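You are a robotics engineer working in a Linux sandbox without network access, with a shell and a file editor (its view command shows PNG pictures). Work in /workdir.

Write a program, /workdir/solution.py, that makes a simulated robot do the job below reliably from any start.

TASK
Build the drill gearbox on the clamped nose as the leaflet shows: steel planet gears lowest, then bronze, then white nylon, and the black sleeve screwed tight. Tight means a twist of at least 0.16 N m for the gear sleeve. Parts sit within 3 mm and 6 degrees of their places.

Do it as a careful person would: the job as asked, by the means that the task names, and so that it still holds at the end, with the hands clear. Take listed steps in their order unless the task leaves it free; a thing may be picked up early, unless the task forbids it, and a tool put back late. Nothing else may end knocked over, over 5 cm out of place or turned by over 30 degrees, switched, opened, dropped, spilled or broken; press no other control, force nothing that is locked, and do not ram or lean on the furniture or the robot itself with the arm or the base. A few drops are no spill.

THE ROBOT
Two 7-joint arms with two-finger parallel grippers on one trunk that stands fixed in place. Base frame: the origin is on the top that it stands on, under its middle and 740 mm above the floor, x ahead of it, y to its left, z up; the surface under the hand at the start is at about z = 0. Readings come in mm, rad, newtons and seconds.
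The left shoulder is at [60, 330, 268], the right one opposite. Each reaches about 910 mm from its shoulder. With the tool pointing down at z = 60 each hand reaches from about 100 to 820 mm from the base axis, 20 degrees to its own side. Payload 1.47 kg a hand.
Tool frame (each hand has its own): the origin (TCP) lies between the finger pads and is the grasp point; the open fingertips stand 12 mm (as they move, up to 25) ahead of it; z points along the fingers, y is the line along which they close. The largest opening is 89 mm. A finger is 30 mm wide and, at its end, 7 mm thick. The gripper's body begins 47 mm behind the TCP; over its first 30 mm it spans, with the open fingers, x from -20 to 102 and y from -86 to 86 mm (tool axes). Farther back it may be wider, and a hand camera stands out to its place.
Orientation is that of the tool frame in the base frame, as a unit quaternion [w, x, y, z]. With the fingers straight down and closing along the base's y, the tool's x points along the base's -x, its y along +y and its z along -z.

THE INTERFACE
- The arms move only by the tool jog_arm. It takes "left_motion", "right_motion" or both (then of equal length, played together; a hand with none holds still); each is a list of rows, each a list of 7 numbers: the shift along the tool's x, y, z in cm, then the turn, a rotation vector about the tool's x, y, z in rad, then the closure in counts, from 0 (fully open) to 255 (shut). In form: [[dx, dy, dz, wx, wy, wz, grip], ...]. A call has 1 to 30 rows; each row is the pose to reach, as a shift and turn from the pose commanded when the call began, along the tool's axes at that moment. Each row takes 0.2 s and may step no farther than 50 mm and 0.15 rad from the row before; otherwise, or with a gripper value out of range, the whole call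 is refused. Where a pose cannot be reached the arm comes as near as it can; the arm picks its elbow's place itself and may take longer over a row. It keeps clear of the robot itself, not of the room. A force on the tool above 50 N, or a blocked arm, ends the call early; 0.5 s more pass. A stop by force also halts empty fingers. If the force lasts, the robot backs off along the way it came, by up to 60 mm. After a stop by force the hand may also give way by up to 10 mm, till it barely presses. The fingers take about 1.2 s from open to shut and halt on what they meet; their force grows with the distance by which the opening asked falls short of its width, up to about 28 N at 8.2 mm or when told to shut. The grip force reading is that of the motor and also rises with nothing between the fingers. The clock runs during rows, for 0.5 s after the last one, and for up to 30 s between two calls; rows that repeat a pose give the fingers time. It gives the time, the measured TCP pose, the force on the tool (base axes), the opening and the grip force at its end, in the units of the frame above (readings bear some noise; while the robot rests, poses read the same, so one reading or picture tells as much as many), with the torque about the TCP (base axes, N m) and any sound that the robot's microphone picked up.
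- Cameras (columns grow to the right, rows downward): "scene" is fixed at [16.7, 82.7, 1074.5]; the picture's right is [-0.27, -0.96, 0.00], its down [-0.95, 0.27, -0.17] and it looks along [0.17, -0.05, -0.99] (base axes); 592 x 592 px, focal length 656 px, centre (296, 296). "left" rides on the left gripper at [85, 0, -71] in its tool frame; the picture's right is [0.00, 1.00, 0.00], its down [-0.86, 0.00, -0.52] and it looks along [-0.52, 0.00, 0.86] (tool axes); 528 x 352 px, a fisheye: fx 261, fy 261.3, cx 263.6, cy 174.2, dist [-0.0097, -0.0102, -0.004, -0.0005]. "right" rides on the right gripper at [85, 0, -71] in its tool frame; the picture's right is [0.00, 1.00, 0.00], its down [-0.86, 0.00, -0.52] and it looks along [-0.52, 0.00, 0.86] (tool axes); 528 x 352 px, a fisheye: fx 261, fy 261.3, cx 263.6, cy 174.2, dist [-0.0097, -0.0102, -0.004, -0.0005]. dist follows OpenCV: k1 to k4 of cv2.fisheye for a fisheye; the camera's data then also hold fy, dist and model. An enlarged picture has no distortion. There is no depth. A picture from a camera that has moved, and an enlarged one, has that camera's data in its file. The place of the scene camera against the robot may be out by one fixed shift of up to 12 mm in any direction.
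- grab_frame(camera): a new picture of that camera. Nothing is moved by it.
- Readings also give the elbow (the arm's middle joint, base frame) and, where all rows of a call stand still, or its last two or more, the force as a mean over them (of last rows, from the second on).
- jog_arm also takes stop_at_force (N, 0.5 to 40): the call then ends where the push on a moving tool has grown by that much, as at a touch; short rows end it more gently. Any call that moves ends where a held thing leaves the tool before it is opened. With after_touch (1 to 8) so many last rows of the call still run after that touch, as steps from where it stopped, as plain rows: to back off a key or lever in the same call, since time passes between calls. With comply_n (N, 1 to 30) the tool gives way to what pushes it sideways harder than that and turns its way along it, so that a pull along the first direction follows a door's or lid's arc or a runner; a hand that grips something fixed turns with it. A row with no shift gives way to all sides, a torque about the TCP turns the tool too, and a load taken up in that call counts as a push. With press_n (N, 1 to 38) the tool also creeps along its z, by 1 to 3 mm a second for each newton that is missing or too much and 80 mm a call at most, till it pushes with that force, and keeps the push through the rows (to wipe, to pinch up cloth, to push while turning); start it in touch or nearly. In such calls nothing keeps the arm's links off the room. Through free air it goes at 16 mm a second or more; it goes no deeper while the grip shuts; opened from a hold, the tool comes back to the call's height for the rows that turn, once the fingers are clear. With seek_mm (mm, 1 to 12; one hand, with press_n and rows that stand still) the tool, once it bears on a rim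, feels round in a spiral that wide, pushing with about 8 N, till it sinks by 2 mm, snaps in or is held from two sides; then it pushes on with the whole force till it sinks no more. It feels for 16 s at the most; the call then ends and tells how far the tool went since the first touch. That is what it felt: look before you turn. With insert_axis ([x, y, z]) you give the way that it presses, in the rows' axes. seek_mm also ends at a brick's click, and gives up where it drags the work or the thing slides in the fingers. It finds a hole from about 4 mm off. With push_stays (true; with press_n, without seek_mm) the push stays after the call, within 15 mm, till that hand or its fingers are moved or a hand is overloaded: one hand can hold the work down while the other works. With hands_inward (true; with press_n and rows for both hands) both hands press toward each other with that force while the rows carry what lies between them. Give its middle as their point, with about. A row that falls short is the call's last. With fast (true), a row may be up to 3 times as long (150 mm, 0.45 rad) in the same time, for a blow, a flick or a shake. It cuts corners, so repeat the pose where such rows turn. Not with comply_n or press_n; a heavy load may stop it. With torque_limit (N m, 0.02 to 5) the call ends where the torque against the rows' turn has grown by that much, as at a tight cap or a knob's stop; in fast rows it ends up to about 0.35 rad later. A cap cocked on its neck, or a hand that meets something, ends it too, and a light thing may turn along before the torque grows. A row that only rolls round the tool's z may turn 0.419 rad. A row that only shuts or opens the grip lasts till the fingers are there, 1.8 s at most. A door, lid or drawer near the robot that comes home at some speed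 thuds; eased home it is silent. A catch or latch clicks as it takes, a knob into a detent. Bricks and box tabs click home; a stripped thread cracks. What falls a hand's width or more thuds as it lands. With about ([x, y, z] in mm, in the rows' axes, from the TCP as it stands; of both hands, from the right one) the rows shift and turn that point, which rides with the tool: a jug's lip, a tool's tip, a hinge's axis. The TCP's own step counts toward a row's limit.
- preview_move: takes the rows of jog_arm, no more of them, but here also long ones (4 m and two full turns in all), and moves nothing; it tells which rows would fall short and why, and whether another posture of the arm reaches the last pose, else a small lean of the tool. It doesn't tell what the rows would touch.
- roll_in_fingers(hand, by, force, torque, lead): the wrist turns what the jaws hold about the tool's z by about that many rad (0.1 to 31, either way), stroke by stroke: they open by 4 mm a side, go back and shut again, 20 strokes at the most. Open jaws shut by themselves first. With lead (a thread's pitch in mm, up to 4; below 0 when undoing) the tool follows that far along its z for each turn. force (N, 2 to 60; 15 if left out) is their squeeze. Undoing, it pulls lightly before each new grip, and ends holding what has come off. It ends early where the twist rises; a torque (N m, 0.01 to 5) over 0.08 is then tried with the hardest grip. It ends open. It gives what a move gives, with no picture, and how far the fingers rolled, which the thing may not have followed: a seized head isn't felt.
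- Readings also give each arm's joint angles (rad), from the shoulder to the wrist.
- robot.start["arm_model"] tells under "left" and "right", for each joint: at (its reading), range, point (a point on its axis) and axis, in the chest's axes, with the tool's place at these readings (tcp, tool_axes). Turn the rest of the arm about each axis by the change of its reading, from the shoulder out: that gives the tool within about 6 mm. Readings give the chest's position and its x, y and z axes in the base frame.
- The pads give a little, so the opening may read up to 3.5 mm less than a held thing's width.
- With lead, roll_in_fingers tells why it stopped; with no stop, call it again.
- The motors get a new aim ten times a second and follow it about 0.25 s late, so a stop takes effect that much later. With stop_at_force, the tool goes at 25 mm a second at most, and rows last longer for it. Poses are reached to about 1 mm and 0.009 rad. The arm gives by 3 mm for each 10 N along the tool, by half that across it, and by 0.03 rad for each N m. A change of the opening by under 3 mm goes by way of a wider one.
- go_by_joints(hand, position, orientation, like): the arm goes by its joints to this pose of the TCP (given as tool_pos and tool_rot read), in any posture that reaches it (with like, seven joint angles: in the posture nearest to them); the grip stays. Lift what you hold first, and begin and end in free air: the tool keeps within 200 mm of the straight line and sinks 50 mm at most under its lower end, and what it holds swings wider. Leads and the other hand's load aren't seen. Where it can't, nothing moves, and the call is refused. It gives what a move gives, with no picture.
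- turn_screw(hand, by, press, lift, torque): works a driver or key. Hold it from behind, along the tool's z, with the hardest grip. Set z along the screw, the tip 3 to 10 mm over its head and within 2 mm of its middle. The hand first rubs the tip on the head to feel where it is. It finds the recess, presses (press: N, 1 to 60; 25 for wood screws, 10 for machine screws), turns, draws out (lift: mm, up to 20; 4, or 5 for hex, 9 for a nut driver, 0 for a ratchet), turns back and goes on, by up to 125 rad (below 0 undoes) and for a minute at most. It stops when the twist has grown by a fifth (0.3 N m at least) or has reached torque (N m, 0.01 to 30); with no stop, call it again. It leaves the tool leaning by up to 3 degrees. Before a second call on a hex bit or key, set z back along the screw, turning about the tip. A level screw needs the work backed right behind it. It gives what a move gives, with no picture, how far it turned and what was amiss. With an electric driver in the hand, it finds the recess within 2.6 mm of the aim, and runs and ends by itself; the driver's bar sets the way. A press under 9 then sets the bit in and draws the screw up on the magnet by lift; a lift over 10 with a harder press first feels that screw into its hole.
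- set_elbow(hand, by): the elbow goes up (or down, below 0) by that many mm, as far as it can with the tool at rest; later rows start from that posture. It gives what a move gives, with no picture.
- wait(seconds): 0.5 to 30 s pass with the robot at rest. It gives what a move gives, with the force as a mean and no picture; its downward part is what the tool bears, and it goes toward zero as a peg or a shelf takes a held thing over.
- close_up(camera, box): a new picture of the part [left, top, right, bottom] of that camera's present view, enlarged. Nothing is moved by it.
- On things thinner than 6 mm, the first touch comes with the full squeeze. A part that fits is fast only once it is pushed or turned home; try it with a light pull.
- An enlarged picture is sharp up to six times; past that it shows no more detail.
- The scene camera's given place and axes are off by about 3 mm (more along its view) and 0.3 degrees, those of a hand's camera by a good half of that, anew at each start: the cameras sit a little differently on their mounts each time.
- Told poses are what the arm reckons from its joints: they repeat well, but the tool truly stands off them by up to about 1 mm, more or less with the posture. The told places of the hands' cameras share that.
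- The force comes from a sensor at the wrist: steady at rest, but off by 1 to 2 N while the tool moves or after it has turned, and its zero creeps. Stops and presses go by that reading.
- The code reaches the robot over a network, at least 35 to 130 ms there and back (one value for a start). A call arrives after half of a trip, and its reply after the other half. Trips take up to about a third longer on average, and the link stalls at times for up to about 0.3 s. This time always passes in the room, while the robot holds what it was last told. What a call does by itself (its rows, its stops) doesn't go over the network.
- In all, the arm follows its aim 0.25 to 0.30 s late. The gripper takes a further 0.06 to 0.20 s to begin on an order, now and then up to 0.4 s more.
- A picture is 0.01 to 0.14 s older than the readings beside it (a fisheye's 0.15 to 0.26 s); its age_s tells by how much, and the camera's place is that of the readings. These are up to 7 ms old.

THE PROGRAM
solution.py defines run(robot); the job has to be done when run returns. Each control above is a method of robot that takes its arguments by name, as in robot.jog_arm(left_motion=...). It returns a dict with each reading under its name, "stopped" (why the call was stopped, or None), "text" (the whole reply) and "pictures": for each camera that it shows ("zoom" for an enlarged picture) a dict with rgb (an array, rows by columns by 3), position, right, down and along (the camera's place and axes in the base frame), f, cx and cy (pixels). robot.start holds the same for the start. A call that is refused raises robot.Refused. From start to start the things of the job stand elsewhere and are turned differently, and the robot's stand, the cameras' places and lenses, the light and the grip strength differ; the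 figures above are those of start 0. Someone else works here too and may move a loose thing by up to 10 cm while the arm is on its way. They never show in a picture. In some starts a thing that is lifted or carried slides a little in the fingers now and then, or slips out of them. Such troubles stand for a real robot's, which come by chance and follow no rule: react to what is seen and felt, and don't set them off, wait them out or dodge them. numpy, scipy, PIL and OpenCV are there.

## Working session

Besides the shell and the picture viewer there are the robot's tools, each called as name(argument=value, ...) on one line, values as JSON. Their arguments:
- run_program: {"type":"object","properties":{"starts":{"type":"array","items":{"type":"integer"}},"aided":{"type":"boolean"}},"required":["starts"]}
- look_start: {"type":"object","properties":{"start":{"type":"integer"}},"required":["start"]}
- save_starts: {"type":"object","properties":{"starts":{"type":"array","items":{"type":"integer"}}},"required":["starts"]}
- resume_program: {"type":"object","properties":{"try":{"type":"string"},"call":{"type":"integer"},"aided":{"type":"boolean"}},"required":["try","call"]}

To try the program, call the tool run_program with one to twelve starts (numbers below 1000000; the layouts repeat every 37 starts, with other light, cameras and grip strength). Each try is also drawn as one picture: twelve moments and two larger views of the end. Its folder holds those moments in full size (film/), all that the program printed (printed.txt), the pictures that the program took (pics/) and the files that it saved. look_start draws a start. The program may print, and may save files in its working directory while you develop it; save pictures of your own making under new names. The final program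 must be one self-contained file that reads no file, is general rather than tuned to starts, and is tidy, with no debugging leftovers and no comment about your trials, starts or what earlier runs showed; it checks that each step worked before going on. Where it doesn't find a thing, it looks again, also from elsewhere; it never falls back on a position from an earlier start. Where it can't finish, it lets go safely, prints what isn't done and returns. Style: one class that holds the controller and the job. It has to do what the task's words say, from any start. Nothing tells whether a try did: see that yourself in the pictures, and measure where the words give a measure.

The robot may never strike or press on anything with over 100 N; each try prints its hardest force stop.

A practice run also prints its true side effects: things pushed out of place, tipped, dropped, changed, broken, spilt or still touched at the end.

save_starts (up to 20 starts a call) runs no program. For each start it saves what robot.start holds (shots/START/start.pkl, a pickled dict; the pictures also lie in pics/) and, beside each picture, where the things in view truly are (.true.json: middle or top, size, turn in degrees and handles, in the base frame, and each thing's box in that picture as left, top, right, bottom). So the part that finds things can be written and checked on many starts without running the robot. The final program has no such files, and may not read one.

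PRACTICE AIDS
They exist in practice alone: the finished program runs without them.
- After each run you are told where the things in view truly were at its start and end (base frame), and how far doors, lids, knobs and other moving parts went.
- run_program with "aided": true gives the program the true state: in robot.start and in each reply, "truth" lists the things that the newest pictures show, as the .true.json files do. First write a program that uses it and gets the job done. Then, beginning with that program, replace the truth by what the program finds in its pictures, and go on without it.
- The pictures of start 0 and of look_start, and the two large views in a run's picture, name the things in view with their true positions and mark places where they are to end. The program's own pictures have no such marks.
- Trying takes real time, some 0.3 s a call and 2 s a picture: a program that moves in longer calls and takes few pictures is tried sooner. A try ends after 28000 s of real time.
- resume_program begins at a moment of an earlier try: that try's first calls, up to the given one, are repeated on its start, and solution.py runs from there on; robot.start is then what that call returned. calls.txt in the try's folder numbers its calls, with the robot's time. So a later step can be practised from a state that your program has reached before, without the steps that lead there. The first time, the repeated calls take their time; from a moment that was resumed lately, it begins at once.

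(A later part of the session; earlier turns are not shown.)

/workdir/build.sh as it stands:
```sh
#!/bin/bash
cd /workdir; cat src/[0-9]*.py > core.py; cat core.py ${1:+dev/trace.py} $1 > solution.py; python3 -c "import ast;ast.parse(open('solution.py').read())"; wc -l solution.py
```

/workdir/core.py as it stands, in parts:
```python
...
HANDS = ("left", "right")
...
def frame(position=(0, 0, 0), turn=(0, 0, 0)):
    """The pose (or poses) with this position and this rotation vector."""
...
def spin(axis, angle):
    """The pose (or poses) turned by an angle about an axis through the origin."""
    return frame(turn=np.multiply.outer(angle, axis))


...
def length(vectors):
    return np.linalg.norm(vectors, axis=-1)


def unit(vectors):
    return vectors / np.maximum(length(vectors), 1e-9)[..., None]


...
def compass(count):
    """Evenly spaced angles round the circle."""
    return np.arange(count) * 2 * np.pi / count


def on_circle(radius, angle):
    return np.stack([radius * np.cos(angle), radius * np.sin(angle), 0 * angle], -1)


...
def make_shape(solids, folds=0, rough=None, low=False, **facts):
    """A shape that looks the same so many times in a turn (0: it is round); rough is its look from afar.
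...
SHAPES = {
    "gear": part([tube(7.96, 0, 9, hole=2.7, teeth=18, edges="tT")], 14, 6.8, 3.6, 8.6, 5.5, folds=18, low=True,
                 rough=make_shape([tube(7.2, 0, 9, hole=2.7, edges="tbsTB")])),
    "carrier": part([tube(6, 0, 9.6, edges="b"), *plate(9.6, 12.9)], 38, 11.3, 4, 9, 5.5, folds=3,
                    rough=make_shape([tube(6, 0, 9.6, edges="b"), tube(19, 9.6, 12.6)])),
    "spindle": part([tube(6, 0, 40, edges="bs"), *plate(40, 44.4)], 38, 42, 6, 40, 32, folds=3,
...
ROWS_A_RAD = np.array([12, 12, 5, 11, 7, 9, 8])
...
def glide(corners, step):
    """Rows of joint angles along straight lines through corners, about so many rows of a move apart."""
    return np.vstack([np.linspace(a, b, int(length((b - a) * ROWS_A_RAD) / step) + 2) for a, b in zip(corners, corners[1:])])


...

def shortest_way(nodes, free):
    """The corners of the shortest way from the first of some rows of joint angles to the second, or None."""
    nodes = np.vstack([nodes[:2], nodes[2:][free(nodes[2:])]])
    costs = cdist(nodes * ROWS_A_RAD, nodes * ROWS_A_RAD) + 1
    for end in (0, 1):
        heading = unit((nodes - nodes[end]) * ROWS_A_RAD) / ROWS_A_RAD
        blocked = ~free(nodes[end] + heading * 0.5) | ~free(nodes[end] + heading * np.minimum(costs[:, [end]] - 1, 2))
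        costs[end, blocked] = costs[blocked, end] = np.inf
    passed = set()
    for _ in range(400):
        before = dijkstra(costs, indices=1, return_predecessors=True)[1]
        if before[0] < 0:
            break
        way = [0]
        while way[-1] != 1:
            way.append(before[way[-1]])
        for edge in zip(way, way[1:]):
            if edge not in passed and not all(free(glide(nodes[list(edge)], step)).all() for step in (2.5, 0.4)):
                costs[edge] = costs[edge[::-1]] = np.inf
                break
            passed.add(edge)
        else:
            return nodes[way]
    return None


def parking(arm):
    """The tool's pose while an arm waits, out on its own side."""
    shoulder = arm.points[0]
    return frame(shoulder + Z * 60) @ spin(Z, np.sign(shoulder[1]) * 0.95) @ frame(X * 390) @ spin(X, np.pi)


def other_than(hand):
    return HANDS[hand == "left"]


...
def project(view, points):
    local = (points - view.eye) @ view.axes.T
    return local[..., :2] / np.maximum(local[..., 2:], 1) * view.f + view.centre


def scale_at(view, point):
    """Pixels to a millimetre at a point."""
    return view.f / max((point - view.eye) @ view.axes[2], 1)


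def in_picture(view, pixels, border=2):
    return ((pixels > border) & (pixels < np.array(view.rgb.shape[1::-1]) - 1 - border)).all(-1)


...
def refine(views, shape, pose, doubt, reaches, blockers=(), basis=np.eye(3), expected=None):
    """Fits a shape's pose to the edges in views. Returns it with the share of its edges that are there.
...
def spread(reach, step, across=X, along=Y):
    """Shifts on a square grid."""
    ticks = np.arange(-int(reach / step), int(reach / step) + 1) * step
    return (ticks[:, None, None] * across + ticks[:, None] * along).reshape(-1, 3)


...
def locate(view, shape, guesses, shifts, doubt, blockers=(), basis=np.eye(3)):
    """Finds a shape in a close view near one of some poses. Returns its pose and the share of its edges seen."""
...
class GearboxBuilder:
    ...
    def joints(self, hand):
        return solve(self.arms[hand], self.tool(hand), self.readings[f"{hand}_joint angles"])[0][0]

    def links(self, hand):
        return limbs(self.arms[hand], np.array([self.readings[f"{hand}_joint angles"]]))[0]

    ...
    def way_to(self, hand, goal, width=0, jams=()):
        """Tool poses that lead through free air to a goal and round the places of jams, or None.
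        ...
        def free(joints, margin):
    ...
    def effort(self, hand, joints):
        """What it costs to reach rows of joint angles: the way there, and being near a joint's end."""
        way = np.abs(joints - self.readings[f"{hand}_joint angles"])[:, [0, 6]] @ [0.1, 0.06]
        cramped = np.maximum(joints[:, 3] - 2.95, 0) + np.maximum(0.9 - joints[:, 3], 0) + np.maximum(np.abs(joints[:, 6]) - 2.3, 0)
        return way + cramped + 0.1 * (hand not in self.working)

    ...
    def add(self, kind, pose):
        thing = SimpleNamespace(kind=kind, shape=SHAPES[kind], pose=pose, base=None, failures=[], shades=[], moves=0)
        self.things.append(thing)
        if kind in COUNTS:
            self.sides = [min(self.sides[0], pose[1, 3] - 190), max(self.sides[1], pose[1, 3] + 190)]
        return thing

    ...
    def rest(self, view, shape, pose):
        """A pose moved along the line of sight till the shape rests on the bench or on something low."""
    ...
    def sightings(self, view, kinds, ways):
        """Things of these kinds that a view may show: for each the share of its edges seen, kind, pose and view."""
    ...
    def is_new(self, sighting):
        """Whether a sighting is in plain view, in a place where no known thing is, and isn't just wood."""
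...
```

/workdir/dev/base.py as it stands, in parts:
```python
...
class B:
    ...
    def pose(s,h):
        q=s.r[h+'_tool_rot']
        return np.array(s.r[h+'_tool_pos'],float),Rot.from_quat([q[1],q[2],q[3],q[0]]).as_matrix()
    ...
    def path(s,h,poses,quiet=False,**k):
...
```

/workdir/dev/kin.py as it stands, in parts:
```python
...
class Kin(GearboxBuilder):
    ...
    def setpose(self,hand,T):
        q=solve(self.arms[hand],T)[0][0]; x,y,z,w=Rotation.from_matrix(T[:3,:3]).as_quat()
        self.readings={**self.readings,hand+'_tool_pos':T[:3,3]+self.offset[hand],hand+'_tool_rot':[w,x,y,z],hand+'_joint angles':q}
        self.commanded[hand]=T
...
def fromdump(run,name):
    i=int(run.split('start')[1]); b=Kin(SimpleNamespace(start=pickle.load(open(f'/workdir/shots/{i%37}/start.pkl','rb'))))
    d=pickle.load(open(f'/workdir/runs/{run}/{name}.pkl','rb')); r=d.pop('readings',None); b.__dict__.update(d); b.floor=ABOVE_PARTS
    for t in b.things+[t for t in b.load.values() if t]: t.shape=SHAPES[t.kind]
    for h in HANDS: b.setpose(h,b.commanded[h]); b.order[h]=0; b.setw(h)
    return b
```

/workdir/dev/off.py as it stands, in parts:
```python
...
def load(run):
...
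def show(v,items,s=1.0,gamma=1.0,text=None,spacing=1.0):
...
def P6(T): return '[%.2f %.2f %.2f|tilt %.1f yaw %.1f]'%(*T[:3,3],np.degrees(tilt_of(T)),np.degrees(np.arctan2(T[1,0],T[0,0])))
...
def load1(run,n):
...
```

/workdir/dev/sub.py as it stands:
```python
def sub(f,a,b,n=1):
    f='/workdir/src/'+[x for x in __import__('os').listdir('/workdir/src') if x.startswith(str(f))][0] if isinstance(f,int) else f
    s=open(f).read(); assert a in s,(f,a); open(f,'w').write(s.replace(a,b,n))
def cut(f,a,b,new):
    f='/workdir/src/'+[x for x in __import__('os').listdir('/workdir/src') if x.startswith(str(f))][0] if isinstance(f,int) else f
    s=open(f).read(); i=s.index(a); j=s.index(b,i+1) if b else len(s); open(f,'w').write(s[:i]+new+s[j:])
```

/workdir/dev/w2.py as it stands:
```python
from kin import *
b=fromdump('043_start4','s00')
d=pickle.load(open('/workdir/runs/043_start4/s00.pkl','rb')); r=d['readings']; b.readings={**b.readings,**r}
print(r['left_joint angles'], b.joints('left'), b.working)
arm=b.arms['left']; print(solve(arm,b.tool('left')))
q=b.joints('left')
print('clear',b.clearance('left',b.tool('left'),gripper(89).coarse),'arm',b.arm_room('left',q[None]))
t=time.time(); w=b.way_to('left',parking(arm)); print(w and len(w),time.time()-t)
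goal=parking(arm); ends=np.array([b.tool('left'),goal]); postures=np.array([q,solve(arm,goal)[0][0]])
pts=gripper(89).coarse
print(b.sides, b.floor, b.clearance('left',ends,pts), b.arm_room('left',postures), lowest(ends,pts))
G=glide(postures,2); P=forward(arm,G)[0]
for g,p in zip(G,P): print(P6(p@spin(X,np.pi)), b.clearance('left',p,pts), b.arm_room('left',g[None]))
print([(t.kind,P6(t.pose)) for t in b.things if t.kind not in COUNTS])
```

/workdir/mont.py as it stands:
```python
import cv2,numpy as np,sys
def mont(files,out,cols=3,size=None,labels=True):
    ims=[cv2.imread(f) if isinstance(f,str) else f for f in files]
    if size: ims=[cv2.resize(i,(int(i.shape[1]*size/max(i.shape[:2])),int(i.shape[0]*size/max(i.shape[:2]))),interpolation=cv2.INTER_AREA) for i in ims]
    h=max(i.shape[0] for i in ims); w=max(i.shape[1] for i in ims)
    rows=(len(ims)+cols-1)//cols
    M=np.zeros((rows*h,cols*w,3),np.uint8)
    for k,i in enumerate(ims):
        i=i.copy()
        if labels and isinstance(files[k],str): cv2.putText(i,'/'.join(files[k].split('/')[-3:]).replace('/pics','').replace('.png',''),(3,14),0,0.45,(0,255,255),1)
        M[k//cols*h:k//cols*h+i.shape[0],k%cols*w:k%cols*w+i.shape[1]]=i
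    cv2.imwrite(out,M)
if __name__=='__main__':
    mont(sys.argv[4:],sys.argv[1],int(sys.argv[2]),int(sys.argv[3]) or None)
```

```bash
cd /workdir && cat > dev/ed.py <<'EOF'
from sub import *
cut(3, 'def shortest_way', 'def parking', '''def shortest_way(nodes, free):
    """The corners of a short way from the first of some rows of joint angles to the second, or None.
    Links are checked as they are needed; those that pass near a blocked one become dearer."""
    nodes = np.vstack([nodes[:2], nodes[2:][free(nodes[2:])]])
    spans = cdist(nodes * ROWS_A_RAD, nodes * ROWS_A_RAD)
    costs, passed = spans + 1, set()
    for end in (0, 1):
        heading = unit((nodes - nodes[end]) * ROWS_A_RAD) / ROWS_A_RAD
        blocked = ~free(nodes[end] + heading * 0.5) | ~free(nodes[end] + heading * np.minimum(spans[:, [end]], 2))
        costs[end, blocked] = costs[blocked, end] = np.inf
    for _ in range(300):
        before = dijkstra(costs, indices=1, return_predecessors=True)[1]
        if before[0] < 0:
            break
        way = [0]
        while way[-1] != 1:
            way.append(before[way[-1]])
        for link in (link for link in zip(way, way[1:]) if link not in passed):
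            lines = (glide(nodes[list(link)], step) for step in (2.5, 0.4))
            blocked = next(filter(len, (line[~free(line)] for line in lines)), None)
            if blocked is not None:
                apart = length((nodes - blocked[len(blocked) // 2]) * ROWS_A_RAD)
                costs += 2 * np.exp(spans - apart - apart[:, None])
                costs[link] = costs[link[::-1]] = np.inf
                break
            passed.add(link)
        else:
            return nodes[way]
    return None


''')
sub(6, "cramped = np.maximum(joints[:, 3] - 2.95, 0) + np.maximum(0.9 - joints[:, 3], 0) + np.maximum(np.abs(joints[:, 6]) - 2.3, 0)",
 "cramped = np.maximum(np.abs(joints[:, [0, 3, 6]] - [0, 1.92, 0]) - [1.9, 1.02, 2.3], 0).sum(1)")
EOF
./py ed.py && ./build.sh dev/full.py && ./py w2.py | head -4
```

```text
1910 solution.py
[1.337, -0.857, 0.654, 2.265, 0.325, 1.52, -2.101] [ 1.34 -0.86  0.65  2.27  0.32  1.52 -2.1 ] {'left'}
(array([[ 2.36, -0.6 ,  0.  ,  2.28, -0.18,  1.47, -1.55]]), array([ True]))
clear [25.55] arm [47.76]
47 4.9911582469940186
```

```bash
cd /workdir && cat > dev/w3.py <<'EOF'
from kin import *
rng=np.random.default_rng(int(sys.argv[1])); fails=0; ts=[]
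for run in ('043_start4','043_start5','043_start21'):
    b=fromdump(run,'s00')
    V=[pickle.load(open(f,'rb')) for f in glob.glob(f'/workdir/runs/{run}/v*.pkl')]
    for hand in HANDS:
        T=[v['tool'] for v in V if v['hand']==hand]; T.sort(key=lambda t:length(t[:2,3]-[-50,0])); T=T[:25]
        o=other_than(hand); b.setpose(o,parking(b.arms[o])); b.parked[o]=b.links(o)
        for _ in range(8):
            a=T[rng.integers(8)]; c=(T+[parking(b.arms[hand])]*10)[rng.integers(len(T)+10)]
            if rng.random()<.5: a,c=c,a
            b.setpose(hand,a); t=time.time(); w=b.way_to(hand,c); ts.append(time.time()-t)
            if w is None: fails+=1; print('FAIL',run,hand,P6(a),P6(c),ts[-1])
print(fails,len(ts),np.sort(ts)[-8:],np.median(ts))
EOF
./py w3.py 1 & ./py w3.py 2; wait
```

```text
0 48 [0.19 0.49 0.5  0.53 0.54 0.68 0.7  0.87] 0.12396717071533203
0 48 [0.56 0.56 0.58 0.69 0.7  0.72 0.78 0.96] 0.1573171615600586
```

```bash
cd /workdir && grep -h "STEP ('gear', 'steel') \[" runs/0[34]*/log.txt | cut -c23-; grep -h -A1 "CONFIRM gear" runs/0[34]*/log.txt | grep -c FOUND; grep -h "FOUND gear" runs/0[34]*/log.txt | awk '{print $(NF-1), $(NF-2), $0}' | grep -E "tilt [5-9][0-9]|tilt 1[0-9][0-9]" | cut -c1-100
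```

```text
 [[-0.41, -1.04], [-0.57, -0.82], [-0.37, -0.81], [0.26, 1.2], [0.25, 0.61], [-0.41, 0.58], [-0.36, 0.61], [0.21, 0.81], None]
 [[-0.67, -1.06], [-0.42, 0.49], [-0.4, 0.58], [-0.27, -0.58], [-0.51, -1.14], [0.33, 0.87], [-0.49, 0.65], [0.33, 0.53], [0.29, 0.87]]
 [[-0.74, -1.68], [0.26, 1.02], [0.17, 0.74], [-0.74, -1.74], [-0.46, 0.45], [0.29, 1.17], [-0.46, 0.42], [-0.72, -1.46], [-0.46, 0.19]]
 [[0.3, 0.46], [0.29, 0.61], [-0.43, -0.72], [0.26, 1.27], [-0.41, 0.68], [-0.39, 0.44], [-0.35, 0.59], [-0.49, -1.35]]
 [[-0.81, -2.0], [-0.66, -1.11], [0.27, 1.01], [0.26, 1.12], [-0.47, 0.6], [-0.58, -1.18], [0.25, 0.29], [-0.56, 0.81], [-0.56, 0.74]]
 [[-0.68, -0.55], [-0.36, 0.3], [-0.62, -1.71], [-0.57, -0.13], [0.31, 1.2], [0.31, 1.27], [-0.51, 0.7], [0.32, 0.05], [-0.51, 1.02]]
 [[-0.44, -0.73], [-0.3, -0.85], [-0.35, -1.63], [0.29, 0.46], [0.31, 1.05], [0.33, 0.82], [-0.54, 0.9], [-0.51, 0.72], [-0.59, 1.53]]
 [[0.16, 0.78], [0.17, 0.81], [0.18, 0.22], [-0.53, 1.03], [-0.7, -0.5], [-0.54, 0.81], [-0.55, -0.98], [-0.57, 1.02], [-0.64, -0.83]]
 [[-0.49, -0.95], [0.26, 0.72], [-0.69, -0.47], [0.31, 0.78], [-0.43, -1.03], [0.25, 0.48], [-0.43, 0.48], [-0.4, 0.51], [-0.38, 0.4]]
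 [[0.18, 0.36], [0.25, 0.05], [-0.67, -1.46], [-0.78, -1.84], [-0.74, -1.68], [0.31, 1.42], [-0.45, 0.53], [-0.41, 0.39], [-0.46, 0.4]]
 [[0.24, 1.03], [-0.37, -0.8], [0.29, 1.28], [-0.45, -1.42], [0.27, 0.99], [-0.47, 0.99], [-0.32, 0.58], [-0.54, 0.93], [-0.58, -0.47]]
 [[-0.53, -1.07], [-0.54, -1.57], [0.32, 0.47], [0.23, 1.23], [-0.38, 0.52], [-0.52, -1.27], [0.31, 1.13], [-0.37, 0.62], [-0.32, 0.48]]
 [[0.29, 1.59], [0.15, 0.99], [0.18, 0.91], [-0.4, 0.48], [-0.46, -1.98], [-0.39, -1.28], [-0.43, -1.22], [-0.53, 1.0]]
 [[-0.73, -1.06], [0.17, 0.7], [0.27, 0.55], [-0.66, -0.49], [-0.65, -1.37], [-0.46, 0.57], [-0.43, 0.37], [0.25, 0.52], [-0.43, 0.41]]
 [[-0.52, -1.24], [0.3, 1.13], [0.16, 0.53], [-0.49, 0.19], [-0.57, -1.42], [-0.63, -2.28], [0.32, 0.33], [-0.42, 0.59], [-0.41, 0.09]]
 [[-0.53, -1.0], [0.26, 0.91], [-0.42, 0.57], [-0.57, -1.44], [-0.39, 0.54], [-0.38, 0.56], [0.22, 0.7], [-0.51, -1.36], [0.22, 0.99]]
 [[0.15, 0.38], [-0.6, -1.53], [0.32, 0.76], [-0.39, 0.42], [-0.57, -1.42], [-0.44, 0.54], [-0.6, -1.15], [-0.33, 0.44], [0.26, 0.43]]
 [[-0.54, -1.56], [0.3, 0.39], [0.24, 0.84], [-0.58, 1.0], [0.15, 0.84], [-0.7, -0.69], [-0.65, -0.92], [-0.54, 0.84]]
0
1.41, [[-0.58, FOUND gear [151.1 -94.6 7.5|tilt 90.4 yaw 30] (0.7860640250067243, 0.75, 259) [[-0.58
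371) 0.6, FOUND gear [151.0 -94.9 7.4|tilt 88.7 yaw -137] (0.7377192845283059, 0.6, 371) []
0.65 0.78 FOUND gear [294.1 72.1 6.7|tilt 89.6 yaw 31] 0.78 0.65 394
0.65 0.78 FOUND gear [305.3 100.1 6.5|tilt 89.7 yaw 17] 0.78 0.65 70
0.65 0.66 FOUND gear [386.3 -314.8 18.7|tilt 89.7 yaw 176] 0.66 0.65 185
0.65 0.66 FOUND gear [242.1 -64.2 7.3|tilt 92.9 yaw -170] 0.66 0.65 849
```

```bash
cd /workdir && for f in runs/03[2-9]*/log.txt runs/04*/log.txt; do grep -v '^  #' $f | grep -B1 -E "^FOUND.* 0\.65 [0-9]+$" | grep -v '^--' | sed "s|^|$(basename $(dirname $f)) |"; done | cut -c1-110; grep -h "^FOUND" runs/03[5-9]*/log.txt runs/04*/log.txt | grep -v block | awk '{s=$(NF-2); if (s<0.8) print $2, s, $(NF-1), $6}' | sort | uniq -c | column -c 200
```

```text
032_start37 CONFIRM gear [183.0 145.3 0.0|tilt 0.1 yaw 4] 0.72 51
032_start37 FOUND gear [183.5 145.6 0.0|tilt 0.3 yaw 4] 0.93 0.65 57
032_start38 CONFIRM carrier [217.7 -166.0 29.4|tilt 177.6 yaw 153] 0.70 47
032_start38 FOUND carrier [217.1 -166.4 29.1|tilt 178.2 yaw 65] 0.77 0.65 67
032_start40 CONFIRM carrier [122.9 -27.3 23.2|tilt 168.4 yaw 79] 0.68 43
032_start40 FOUND carrier [126.9 -22.7 0.1|tilt 0.7 yaw 56] 0.75 0.65 65
032_start40 CONFIRM gear [295.0 72.6 6.7|tilt 89.6 yaw 32] 0.62 392
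032_start40 FOUND gear [294.1 72.1 6.7|tilt 89.6 yaw 31] 0.78 0.65 394
032_start44 CONFIRM carrier [91.8 -52.7 0.3|tilt 3.2 yaw 29] 0.75 43
032_start44 FOUND carrier [92.7 -52.0 0.1|tilt 0.9 yaw 28] 0.81 0.65 61
032_start44 CONFIRM spindle [213.5 140.6 5.7|tilt 71.4 yaw -174] 0.62 53
032_start44 FOUND spindle [214.4 140.4 5.9|tilt 72.1 yaw 137] 0.76 0.65 67
032_start46 CONFIRM carrier [303.4 15.6 0.2|tilt 2.0 yaw 102] 0.77 46
032_start46 FOUND carrier [303.3 14.6 21.9|tilt 179.3 yaw 90] 0.79 0.65 60
032_start46 CONFIRM spindle [196.5 19.5 5.8|tilt 72.2 yaw 100] 0.68 48
032_start46 FOUND spindle [196.8 19.4 5.6|tilt 71.6 yaw 99] 0.72 0.65 62
032_start54 CONFIRM gear [304.4 100.2 6.6|tilt 90.6 yaw 23] 0.72 62
032_start54 FOUND gear [305.3 100.1 6.5|tilt 89.7 yaw 17] 0.78 0.65 70
032_start54 CONFIRM carrier [369.3 166.4 0.6|tilt 6.2 yaw 69] 0.53 285
032_start54 FOUND carrier [371.0 168.7 2.7|tilt 30.5 yaw -35] 0.76 0.65 287
036_start47 CONFIRM ring [395.0 182.6 0.1|tilt 0.3 yaw -2] 0.75 80
036_start47 FOUND ring [395.0 182.6 0.1|tilt 0.2 yaw -4] 0.76 0.65 92
036_start47 CONFIRM spindle [219.1 17.3 9.3|tilt 76.8 yaw 11] 0.54 74
036_start47 FOUND spindle [221.0 19.3 5.3|tilt 71.1 yaw 51] 0.91 0.65 95
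036_start47 CONFIRM gear [89.7 243.3 0.0|tilt 0.3 yaw 8] 0.65 252
036_start47 FOUND gear [89.3 243.0 0.0|tilt 0.1 yaw 8] 0.95 0.65 255
036_start47 CONFIRM gear [89.6 243.1 0.1|tilt 0.4 yaw 8] 0.63 271
036_start47 FOUND gear [89.3 243.6 0.0|tilt 0.1 yaw 8] 0.95 0.65 274
036_start48 CONFIRM carrier [418.5 -187.6 0.0|tilt 0.4 yaw 100] 0.59 413
036_start48 FOUND carrier [419.9 -186.9 0.1|tilt 0.6 yaw 100] 0.76 0.65 430
036_start49 CONFIRM spindle [154.8 -51.2 0.2|tilt 1.9 yaw 110] 0.76 65
036_start49 FOUND spindle [155.6 -51.1 0.0|tilt 0.3 yaw 110] 0.82 0.65 91
036_start49 CONFIRM carrier [122.8 52.7 0.0|tilt 0.1 yaw 49] 0.77 74
036_start49 FOUND carrier [122.0 52.5 0.0|tilt 0.3 yaw 49] 0.72 0.65 94
036_start52 CONFIRM spindle [109.5 -18.1 0.3|tilt 3.5 yaw 4] 0.76 63
036_start52 FOUND spindle [111.2 -21.5 0.0|tilt 0.4 yaw 3] 0.91 0.65 93
036_start52 CONFIRM carrier [391.3 70.9 3.1|tilt 31.4 yaw 66] 0.58 72
036_start52 FOUND carrier [391.6 71.9 3.3|tilt 32.9 yaw 65] 0.89 0.65 96
036_start53 CONFIRM carrier [330.4 -25.8 0.1|tilt 1.2 yaw 75] 0.75 69
036_start53 FOUND carrier [329.7 -27.0 0.1|tilt 0.9 yaw 76] 0.78 0.65 90
043_start18 CONFIRM spindle [413.2 -47.3 0.0|tilt 0.5 yaw 103] 0.74 72
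043_start18 FOUND spindle [412.7 -45.4 0.0|tilt 0.5 yaw 103] 0.86 0.65 95
043_start18 CONFIRM carrier [299.1 -14.0 0.2|tilt 1.8 yaw 83] 0.74 69
043_start18 FOUND carrier [298.9 -13.2 0.1|tilt 1.3 yaw 83] 0.73 0.65 98
043_start21 CONFIRM carrier [100.7 -169.9 0.3|tilt 2.5 yaw 53] 0.76 63
043_start21 FOUND carrier [100.2 -170.4 0.0|tilt 0.4 yaw 54] 0.82 0.65 97
043_start24 CONFIRM carrier [408.1 -254.4 0.8|tilt 7.8 yaw 78] 0.68 57
043_start24 FOUND carrier [409.4 -255.0 0.9|tilt 9.4 yaw 81] 0.67 0.65 92
043_start5 CONFIRM gear [399.0 -315.8 6.4|tilt 86.5 yaw -122] 0.65 164
043_start5 FOUND gear [386.3 -314.8 18.7|tilt 89.7 yaw 176] 0.66 0.65 185
043_start5 CONFIRM gear [224.0 -70.1 10.0|tilt 90.1 yaw 91] 0.59 832
043_start5 FOUND gear [242.1 -64.2 7.3|tilt 92.9 yaw -170] 0.66 0.65 849
043_start6 CONFIRM ring [87.4 230.4 43.1|tilt 179.8 yaw 176] 0.73 84
043_start6 FOUND ring [87.3 230.5 43.0|tilt 179.9 yaw 175] 0.73 0.65 87bash: column: command not found
```

```bash
cd /workdir && grep -v '^  #' runs/043_start6/log.txt | sed -n "/STEP ('ring'/,/STEP ('washer'/p" | cut -c1-170;  grep -v '^  #' runs/043_start6/log.txt | grep -n ring | head; grep -v '^  #' runs/043_start21/log.txt | sed -n "/STEP ('motor'/,/STEP ('sleeve'/p" | cut -c1-170; grep -v '^  #' runs/043_start21/log.txt | grep -B6 -A6 "5.30 0.19" | cut -c1-170
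```

```text
STEP ('ring', None) 
plan ring [87.3 230.5 43.0|tilt 179.9 yaw 175] 0.1s None
plan ring [87.3 230.5 43.0|tilt 179.9 yaw 175] 0.1s None
plan ring [87.3 230.5 43.0|tilt 179.9 yaw 175] 0.1s ('right', 'cost 2.76', '[90.1 225.7 26.5|tilt 59.9 yaw 120]', 58.0)
refit ring [87.3 230.5 43.0|tilt 179.9 yaw 175] -> [88.3 229.9 43.0|tilt 179.9 yaw 176] 0.70
plan ring [88.3 229.9 43.0|tilt 179.9 yaw 176] 0.1s ('right', 'cost 2.66', '[91.0 225.2 26.5|tilt 60.0 yaw 120]', 58.0)
plan ring [344.3 52.7 25.3|tilt 90.0 yaw -94] 0.8s ('right', 'cost 1.66', '[383.7 50.2 36.5|tilt 30.0 yaw 176]', 58.0)
refit ring [344.3 52.7 25.3|tilt 90.0 yaw -94] -> [347.8 53.4 24.5|tilt 86.5 yaw -91] 0.57
plan ring [347.8 53.4 24.5|tilt 86.5 yaw -91] 0.3s ('right', 'cost 1.57', '[386.4 50.9 38.1|tilt 26.5 yaw 176]', 58.0)
held ring [31.8 0.3 29.4|tilt 119.4 yaw -107] 0.82
sight nose [221.2 -19.5 -0.0|tilt 0.1 yaw 1] 0.61
insert ring release -2.0 height 0.35 [31.8 0.3 29.4|tilt 119.4 yaw -107]
VERIFY ring [221.3 -19.1 62.2|tilt 0.6 yaw 1] seat [221.2 -19.5 62.0|tilt 0.0 yaw 0] off 0.35 0.87
took 72 total 720 clock 804 {'preview_move': 61, 'jog_arm': 335, 'close_up': 83}
DUMP s13 489
STEP ('washer', None) 
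17:CONFIRM ring [87.4 230.4 43.1|tilt 179.8 yaw 176] 0.73 84
18:FOUND ring [87.3 230.5 43.0|tilt 179.9 yaw 175] 0.73 0.65 87
170:STEP ('ring', None) 
171:plan ring [87.3 230.5 43.0|tilt 179.9 yaw 175] 0.1s None
172:plan ring [87.3 230.5 43.0|tilt 179.9 yaw 175] 0.1s None
173:plan ring [87.3 230.5 43.0|tilt 179.9 yaw 175] 0.1s ('right', 'cost 2.76', '[90.1 225.7 26.5|tilt 59.9 yaw 120]', 58.0)
174:refit ring [87.3 230.5 43.0|tilt 179.9 yaw 175] -> [88.3 229.9 43.0|tilt 179.9 yaw 176] 0.70
175:plan ring [88.3 229.9 43.0|tilt 179.9 yaw 176] 0.1s ('right', 'cost 2.66', '[91.0 225.2 26.5|tilt 60.0 yaw 120]', 58.0)
176:plan ring [344.3 52.7 25.3|tilt 90.0 yaw -94] 0.8s ('right', 'cost 1.66', '[383.7 50.2 36.5|tilt 30.0 yaw 176]', 58.0)
177:refit ring [344.3 52.7 25.3|tilt 90.0 yaw -94] -> [347.8 53.4 24.5|tilt 86.5 yaw -91] 0.57
STEP ('motor', None) 
plan motor [177.7 -112.5 22.3|tilt 79.7 yaw 85] 4.3s None
plan motor [177.7 -112.5 22.3|tilt 79.7 yaw 85] 4.4s None
plan motor [177.7 -112.5 22.3|tilt 79.7 yaw 85] 0.6s ('left', 'cost 0.86', '[184.8 -66.2 44.3|tilt 10.3 yaw -99]', 47.0)
refit motor [177.7 -112.5 22.3|tilt 79.7 yaw 85] -> [177.2 -112.6 21.6|tilt 79.6 yaw 80] 0.93
plan motor [177.2 -112.6 21.6|tilt 79.6 yaw 80] 0.6s ('left', 'cost 0.82', '[184.0 -66.3 43.7|tilt 10.4 yaw -98]', 47.0)
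plan motor [279.6 108.8 21.3|tilt 79.5 yaw 119] 1.1s ('left', 'cost 1.89', '[258.8 152.2 44.5|tilt 24.0 yaw -52]', 47.0)
refit motor [279.6 108.8 21.3|tilt 79.5 yaw 119] -> [279.2 110.7 23.6|tilt 83.9 yaw 104] 0.33
SETBACK the motor isn't where it was
FOUND motor [280.7 110.1 26.5|tilt 96.7 yaw -60] 0.91 0.77 476
MISSING [] total 736 mount [ 3.35 -0.65 -2.5 ] [-1.19 -1.17  0.9 ] offset [-0.17  0.7   0.  ]
plan motor [280.7 110.1 26.5|tilt 96.7 yaw -60] 2.4s None
plan motor [280.7 110.1 26.5|tilt 96.7 yaw -60] 2.6s None
plan motor [280.7 110.1 26.5|tilt 96.7 yaw -60] 3.2s ('left', 'cost 1.08', '[256.0 150.9 33.8|tilt 8.3 yaw -59]', 47.0)
refit motor [280.7 110.1 26.5|tilt 96.7 yaw -60] -> [279.6 110.6 24.2|tilt 95.6 yaw -57] 0.91
plan motor [279.6 110.6 24.2|tilt 95.6 yaw -57] 3.2s ('left', 'cost 0.96', '[255.2 151.5 32.5|tilt 9.4 yaw -59]', 47.0)
plan motor [224.1 127.5 25.2|tilt 96.4 yaw -76] 2.1s None
plan motor [224.1 127.5 25.2|tilt 96.4 yaw -76] 1.9s None
plan motor [224.1 127.5 25.2|tilt 96.4 yaw -76] 0.6s ('left', 'cost 0.91', '[211.7 173.6 32.8|tilt 8.6 yaw -75]', 47.0)
refit motor [224.1 127.5 25.2|tilt 96.4 yaw -76] -> [224.3 127.6 24.2|tilt 95.6 yaw -89] 0.92
plan motor [224.3 127.6 24.2|tilt 95.6 yaw -89] 0.7s ('left', 'cost 0.90', '[211.8 173.5 32.5|tilt 9.4 yaw -75]', 47.0)
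plan motor [280.5 108.5 24.7|tilt 96.1 yaw -91] 1.2s ('right', 'cost 2.25', '[269.1 155.4 37.0|tilt 36.1 yaw 104]', 47.0)
refit motor [280.5 108.5 24.7|tilt 96.1 yaw -91] -> [280.8 107.9 25.5|tilt 95.7 yaw -105] 0.86
plan motor [280.8 107.9 25.5|tilt 95.7 yaw -105] 0.7s ('right', 'cost 1.98', '[268.6 157.0 36.3|tilt 35.7 yaw 104]', 47.0)
held motor [-36.7 -0.6 38.5|tilt 119.7 yaw -6] 0.66
sight ring [218.7 -18.5 62.0|tilt 0.0 yaw 8] 0.20
insert motor release -2.0 height -1.98 [-36.7 -0.6 38.5|tilt 119.7 yaw -6]
VERIFY motor [220.6 -20.7 94.9|tilt 0.2 yaw 2] seat [220.7 -20.8 95.0|tilt 0.0 yaw 0] off 0.16 0.80
took 177 total 829 clock 940 {'preview_move': 75, 'jog_arm': 391, 'close_up': 80}
DUMP s15 538
STEP ('sleeve', None) 
refit gear [246.0 125.3 0.0|tilt 0.4 yaw 7] -> [245.2 125.7 0.0|tilt 0.1 yaw 7] 0.96
plan gear [245.2 125.7 0.0|tilt 0.1 yaw 7] 0.2s ('right', 'cost 0.13', '[245.2 125.7 28.6|tilt 0.1 yaw 45]', 23.0)
held gear [0.2 1.1 28.6|tilt 179.5 yaw 37] 0.88
sight spindle [220.0 -20.8 22.6|tilt 0.2 yaw 89] 0.86
insert gear release 2.5 height 2.31 [0.2 1.1 28.6|tilt 179.5 yaw 37]
sight spindle [220.2 -20.6 22.6|tilt 0.1 yaw 89] 0.90
VERIFY gear [203.7 -29.3 67.0|tilt 0.3 yaw -0] seat [208.5 -27.0 67.0|tilt 0.0 yaw 0] off 5.30 0.19
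NOT SEATED? [215.4 -23.6 63.7|tilt 8.5 yaw 13] 0.23
sight spindle [220.3 -20.9 22.6|tilt 0.0 yaw 89] 0.89
VERIFY gear [208.8 -27.3 67.0|tilt 0.2 yaw 7] seat [208.7 -27.2 67.0|tilt 0.0 yaw 0] off 0.14 0.91
took 26 total 226 clock 255 {'preview_move': 22, 'jog_arm': 91, 'close_up': 27}
DUMP s02 142
STEP ('gear', 'steel') 
```

```bash
cd /workdir && grep -h "^insert" runs/043*/log.txt | awk '{printf "%s:%s ", $2, $6} END {print ""}' | fold -w 200; grep -v '^  #' runs/043_start5/log.txt | grep -E "^held gear" | awk '{print $3,$4,$5,$6,$7,$8,$9}' | head -20 | tr '\n' ';'
```

```text
spindle:6.33 gear:2.57 gear:2.51 gear:2.23 carrier:0.78 gear:2.31 gear:2.52 gear:2.65 carrier:1.39 gear:2.42 gear:2.23 gear:2.32 ring:0.43 washer:5.34 motor:-0.42 sleeve:54.14 sleeve:53.83 sleeve:52.9
0 sleeve:5.18 spindle:5.90 gear:2.31 gear:2.41 gear:2.75 carrier:1.18 gear:2.79 gear:2.42 gear:2.06 carrier:0.77 gear:2.31 gear:2.67 gear:1.86 ring:-0.18 washer:4.67 motor:-1.98 sleeve:7.06 spindle:6.
26 gear:2.17 gear:2.61 gear:2.07 carrier:1.53 gear:2.60 gear:6.42 gear:2.10 gear:2.55 carrier:1.56 gear:2.45 gear:2.41 gear:2.78 ring:0.28 washer:5.27 motor:0.31 sleeve:5.59 spindle:6.52 gear:6.54 gea
r:6.99 gear:7.09 gear:6.98 gear:2.58 gear:2.74 gear:2.39 carrier:0.62 gear:2.82 gear:2.53 gear:1.78 carrier:0.90 gear:2.66 gear:2.12 spindle:5.67 gear:2.77 gear:2.12 gear:2.11 carrier:1.16 gear:2.27 g
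ear:2.81 gear:2.51 carrier:0.77 gear:2.67 gear:2.57 gear:2.05 ring:0.35 washer:4.75 motor:1.10 sleeve:5.84 
[-0.5 0.3 28.6|tilt 179.8 yaw -70] 0.78;[-0.8 0.2 28.5|tilt 179.2 yaw -71] 0.79;[-1.1 0.3 28.4|tilt 179.1 yaw -71] 0.81;[-1.1 0.4 28.3|tilt 179.2 yaw -71] 0.80;[-1.1 0.5 28.2|tilt 176.7 yaw -73] 0.76;[3.2 -0.6 28.5|tilt 179.4 yaw -27] 0.87;[5.6 0.0 28.5|tilt 179.7 yaw -137] 0.81;[-0.2 -0.3 28.4|tilt 179.5 yaw -39] 0.81;[-11.7 -0.7 28.2|tilt 179.3 yaw -70] 0.84;[4.1 0.3 27.8|tilt 179.9 yaw 43] 0.86;[0.0 -1.0 28.4|tilt 179.6 yaw 157] 0.83;[5.6 0.0 28.6|tilt 179.5 yaw -84] 0.74;
```

```bash
cd /workdir && grep -n -E "close|^  #4[4-8][0-9] " runs/043_start6/log.txt | head -3 | cut -c1-100; cat > dev/w4.py <<'EOF'
from off import *
V=load(sys.argv[1]); ns=eval(sys.argv[2]); ns=[n for n in V if n in ns]; print(ns)
S=int(sys.argv[3]) if len(sys.argv)>3 else 400
ims=[cv2.resize(show(V[n],[],gamma=.7),(S,S)) for n in ns[:12]]
while len(ims)%4: ims.append(0*ims[0])
cv2.imwrite('/tmp/o.png',np.vstack([np.hstack(ims[i:i+4]) for i in range(0,len(ims),4)]))
EOF
./py w4.py 043_start6 "[87,*range(452,492)]" 380
```

```text
152:took 30 total 250 clock 301 {'preview_move': 22, 'jog_arm': 106, 'close_up': 32}
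228:took 94 total 345 clock 416 {'preview_move': 31, 'jog_arm': 147, 'close_up': 46}
254:took 31 total 376 clock 445 {'preview_move': 34, 'jog_arm': 162, 'close_up': 49}
[87, 467, 470, 483, 489]
```

View /tmp/o.png

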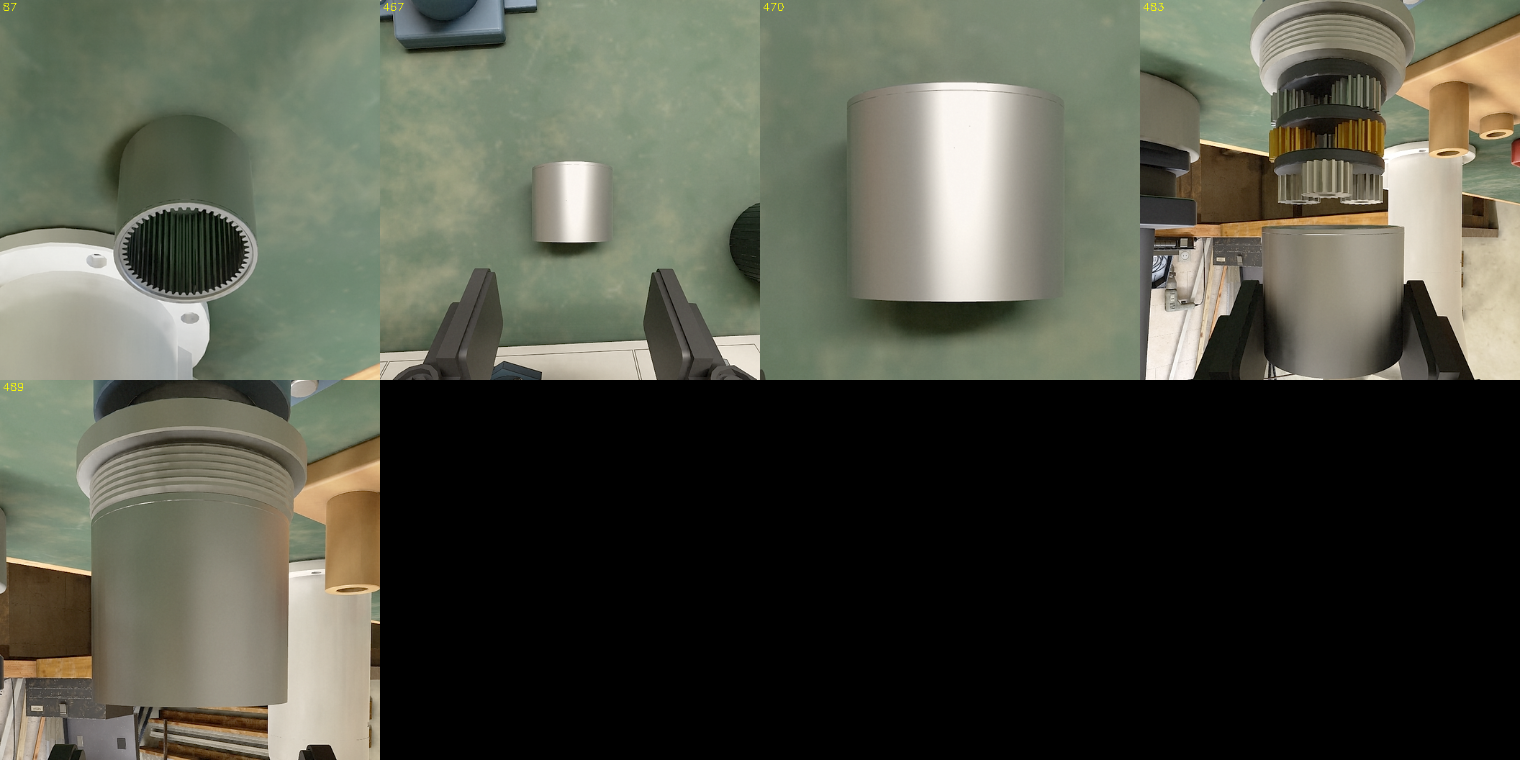

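```bash
cd /workdir && cat > dev/w5.py <<'EOF'
from off import *
import re as _re
def marked(shape,*edges): 
    return make_shape([SimpleNamespace(**{**vars(s),'edges':e}) for s,e in zip(shape.solids,edges)])
M={'ring':marked(SHAPES['ring'],'t','T'),'sleeve':marked(SHAPES['sleeve'],'B','T')}
def test(v,kind,pose,tag):
    sh=SHAPES[kind]; out=[]
    for p in (pose, pose@frame(2*sh.middle,X*np.pi)):
        q,s=locate(v,sh,[p],spread(4,1),[4,4,.3,.05,.05,.3])
        m=[refine([v],M[kind],q,[.2,.2,.2,.003,.003,.01],r)[1] for r in ((0.5,0.3),(0.7,))]
        out.append('%.2f marks %.2f %.2f'%(s,*m))
    print(tag,kind,v.n,'sc %.1f'%scale_at(v,pose[:3,3]),out)
V=load('043_start6')
test(V[87],'ring',frame([87.3,230.5,0]),'up')
test(V[470],'ring',frame([347.8,53.4,24.5])@spin(Z,np.radians(-91))@spin(Y,np.pi/2),'lying(which?)')
test(V[489],'ring',frame([221.3,-19.1,62]),'truly down')
for run in sorted(glob.glob('/workdir/runs/04[3]*')+glob.glob('/workdir/runs/03[26]*')):
    run=os.path.basename(run); L=open(f'/workdir/runs/{run}/log.txt').read().split('\n'); n=0
    for l in L:
        m=_re.match(r'  #(\d+)',l)
        if m: n=int(m.group(1))
        m=_re.match(r'refit (ring|sleeve) .* -> \[(\S+) (\S+) (\S+)\|tilt (\S+)',l)
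        if m and not 20<float(m.group(5))<160:
            v=load1(run,n+1)
            if v: test(v,m.group(1),frame([float(m.group(2)),float(m.group(3)),0]),run)
EOF
./py w5.py
```

```text
up ring 87 sc 3.7 ['0.90 marks 0.84 0.74', '0.72 marks 0.34 0.37']
lying(which?) ring 470 sc 6.1 ['0.18 marks 0.00 0.00', '0.18 marks 0.31 0.40']
truly down ring 489 sc 5.5 ['0.89 marks 0.35 0.30', '0.95 marks 0.77 0.76']
032_start37 sleeve 181 sc 10.6 ['0.00 marks 0.00 0.00', '0.00 marks 0.00 0.00']
032_start37 ring 285 sc 5.4 ['0.82 marks 0.87 0.75', '0.74 marks 0.73 0.74']
032_start37 sleeve 341 sc 4.5 ['0.93 marks 1.00 0.95', '0.66 marks 0.17 0.20']
032_start40 ring 454 sc 5.5 ['0.78 marks 0.81 0.79', '0.72 marks 0.64 0.64']
032_start44 ring 329 sc 5.6 ['0.71 marks 0.83 0.80', '0.71 marks 0.21 0.23']
032_start44 sleeve 374 sc 4.5 ['0.91 marks 0.93 0.93', '0.64 marks 0.05 0.04']
032_start44 sleeve 390 sc 3.5 ['0.43 marks 0.36 0.32', '0.37 marks 0.37 0.35']
032_start54 ring 379 sc 5.5 ['0.80 marks 0.79 0.78', '0.70 marks 0.79 0.79']
032_start54 sleeve 425 sc 4.5 ['0.88 marks 0.75 0.73', '0.64 marks 0.27 0.22']
032_start54 sleeve 427 sc 4.5 ['0.89 marks 0.83 0.84', '0.67 marks 0.25 0.24']
032_start63 ring 192 sc 5.6 ['0.80 marks 0.80 0.90', '0.63 marks 0.65 0.71']
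036_start48 ring 520 sc 5.6 ['0.83 marks 0.80 0.75', '0.77 marks 0.75 0.75']
036_start48 ring 536 sc 5.6 ['0.71 marks 0.82 0.73', '0.72 marks 0.79 0.81']
036_start48 ring 559 sc 5.6 ['0.73 marks 0.86 0.75', '0.72 marks 0.66 0.63']
036_start48 ring 562 sc 5.6 ['0.72 marks 0.75 0.71', '0.73 marks 0.78 0.77']
036_start48 sleeve 624 sc 4.6 ['0.93 marks 0.96 0.96', '0.61 marks 0.20 0.17']
036_start48 sleeve 646 sc 3.6 ['0.40 marks 0.38 0.35', '0.42 marks 0.44 0.39']
036_start49 ring 466 sc 5.6 ['0.70 marks 0.88 0.66', '0.68 marks 0.45 0.46']
036_start49 ring 492 sc 5.6 ['0.74 marks 0.84 0.76', '0.77 marks 0.71 0.69']
043_start18 sleeve 361 sc 9.1 ['0.00 marks 0.00 0.00', '0.00 marks 0.00 0.00']
043_start18 ring 419 sc 5.5 ['0.81 marks 0.83 0.82', '0.66 marks 0.74 0.73']
043_start18 sleeve 476 sc 4.5 ['0.86 marks 0.70 0.70', '0.63 marks 0.11 0.11']
043_start21 ring 377 sc 5.4 ['0.78 marks 0.86 0.81', '0.68 marks 0.74 0.69']
043_start21 sleeve 546 sc 4.5 ['0.84 marks 0.88 0.90', '0.64 marks 0.19 0.12']
043_start24 ring 218 sc 8.9 ['0.00 marks 0.00 0.00', '0.00 marks 0.00 0.00']
043_start24 ring 339 sc 5.6 ['0.85 marks 0.87 0.70', '0.68 marks 0.46 0.46']
043_start24 sleeve 396 sc 4.5 ['0.88 marks 0.92 0.88', '0.62 marks 0.09 0.06']
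043_start6 ring 451 sc 5.6 ['0.74 marks 0.74 0.82', '0.70 marks 0.76 0.76']
043_start6 sleeve 541 sc 4.4 ['0.86 marks 0.86 0.86', '0.56 marks 0.04 0.04']
```

```bash
cd /workdir && cat > dev/w6.py <<'EOF'
from kin import *
b=fromdump('043_start6','s00'); b.things=[t for t in b.things if t.kind!='ring']
for n in (84,87):
    v=load1('043_start6',n)
    for s in b.sightings(v,['ring'],9):
        print(n,'%.2f'%s.support,P6(s.pose),P6(b.rest(v,SHAPES['ring'],s.pose)),b.is_new(s))
EOF
./py w6.py
```

```text
84 0.79 [88.08 231.25 -1.74|tilt 1.6 yaw -1.4] [89.20 230.96 0.71|tilt 1.6 yaw -1.4] False
84 0.73 [86.98 230.54 42.18|tilt 179.8 yaw 175.6] [87.39 230.43 43.09|tilt 179.8 yaw 175.6] True
84 0.44 [70.26 232.40 22.11|tilt 88.7 yaw -0.1] [71.31 232.12 24.44|tilt 88.7 yaw -0.1] True
84 0.43 [50.62 220.00 25.08|tilt 90.3 yaw -120.2] [50.40 220.06 24.69|tilt 90.3 yaw -120.2] False
87 0.86 [87.15 230.56 -0.32|tilt 0.1 yaw -2.3] [87.38 230.33 0.02|tilt 0.1 yaw -2.3] False
87 0.73 [87.35 230.44 43.08|tilt 179.9 yaw 175.2] [87.33 230.46 43.04|tilt 179.9 yaw 175.2] True
87 0.39 [44.35 267.10 26.49|tilt 90.5 yaw 63.1] [42.98 268.43 24.87|tilt 90.5 yaw 63.1] False
87 0.54 [73.78 242.34 23.55|tilt 89.4 yaw 32.4] [74.42 241.68 24.53|tilt 89.4 yaw 32.4] True
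```

```bash
cd /workdir && cat > dev/w7.py <<'EOF'
from off import *
c=np.array(eval(sys.argv[1]),float); R=float(sys.argv[2]); circles=eval(sys.argv[3]); pats=sys.argv[4].split(',')
out=[]
for pat in pats:
  for f in glob.glob(f'/workdir/runs/{pat}/v*.pkl'):
    d=pickle.load(open(f,'rb')); v=SimpleNamespace(**d); v.rgb=np.zeros((528,528,3))
    px=project(v,c)
    if (c-v.eye)@v.axes[2]>50 and in_picture(v,px,60):
        ray=unit(v.eye-c); out.append((ray[2],scale_at(v,c),f.split('/')[-2],int(f.split('/v')[-1][:-4]),v.eye.round()))
out.sort(key=lambda t:t[0]-.2*t[1]); ims=[]; seen=[]
for z,s,run,n,e in out:
    if any(length(e-o)<70 for o in seen): continue
    seen.append(e); v=load1(run,n); px=project(v,c); h=R*s; S=250
    M=np.array([[S/h,0,S-px[0]*S/h],[0,S/h,S-px[1]*S/h]])
    im=np.uint8(np.clip(cv2.warpAffine(v.rgb,M,(2*S,2*S),flags=cv2.INTER_CUBIC),0,255)).copy(); cv2.putText(im,f'{run} {n} {e}',(3,14),0,.45,(255,0,0),1)
    for r,zz in circles:
        for p in project(v,on_circle(r,compass(90))+[c[0],c[1],zz]): cv2.circle(im,tuple(int(t) for t in M@[*p,1]),1,(255,0,0),-1)
    ims.append(im)
    if len(ims)==6: break
while len(ims)%3: ims.append(0*ims[0])
cv2.imwrite('/tmp/o.png',np.vstack([np.hstack(ims[i:i+3]) for i in range(0,len(ims),3)])[...,::-1])
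EOF
./py w7.py "(60,-330,40)" 140 "[(63,0),(63,8),(50,60),(50,150)]" "043*,036*"
```

```text
(no output)
```

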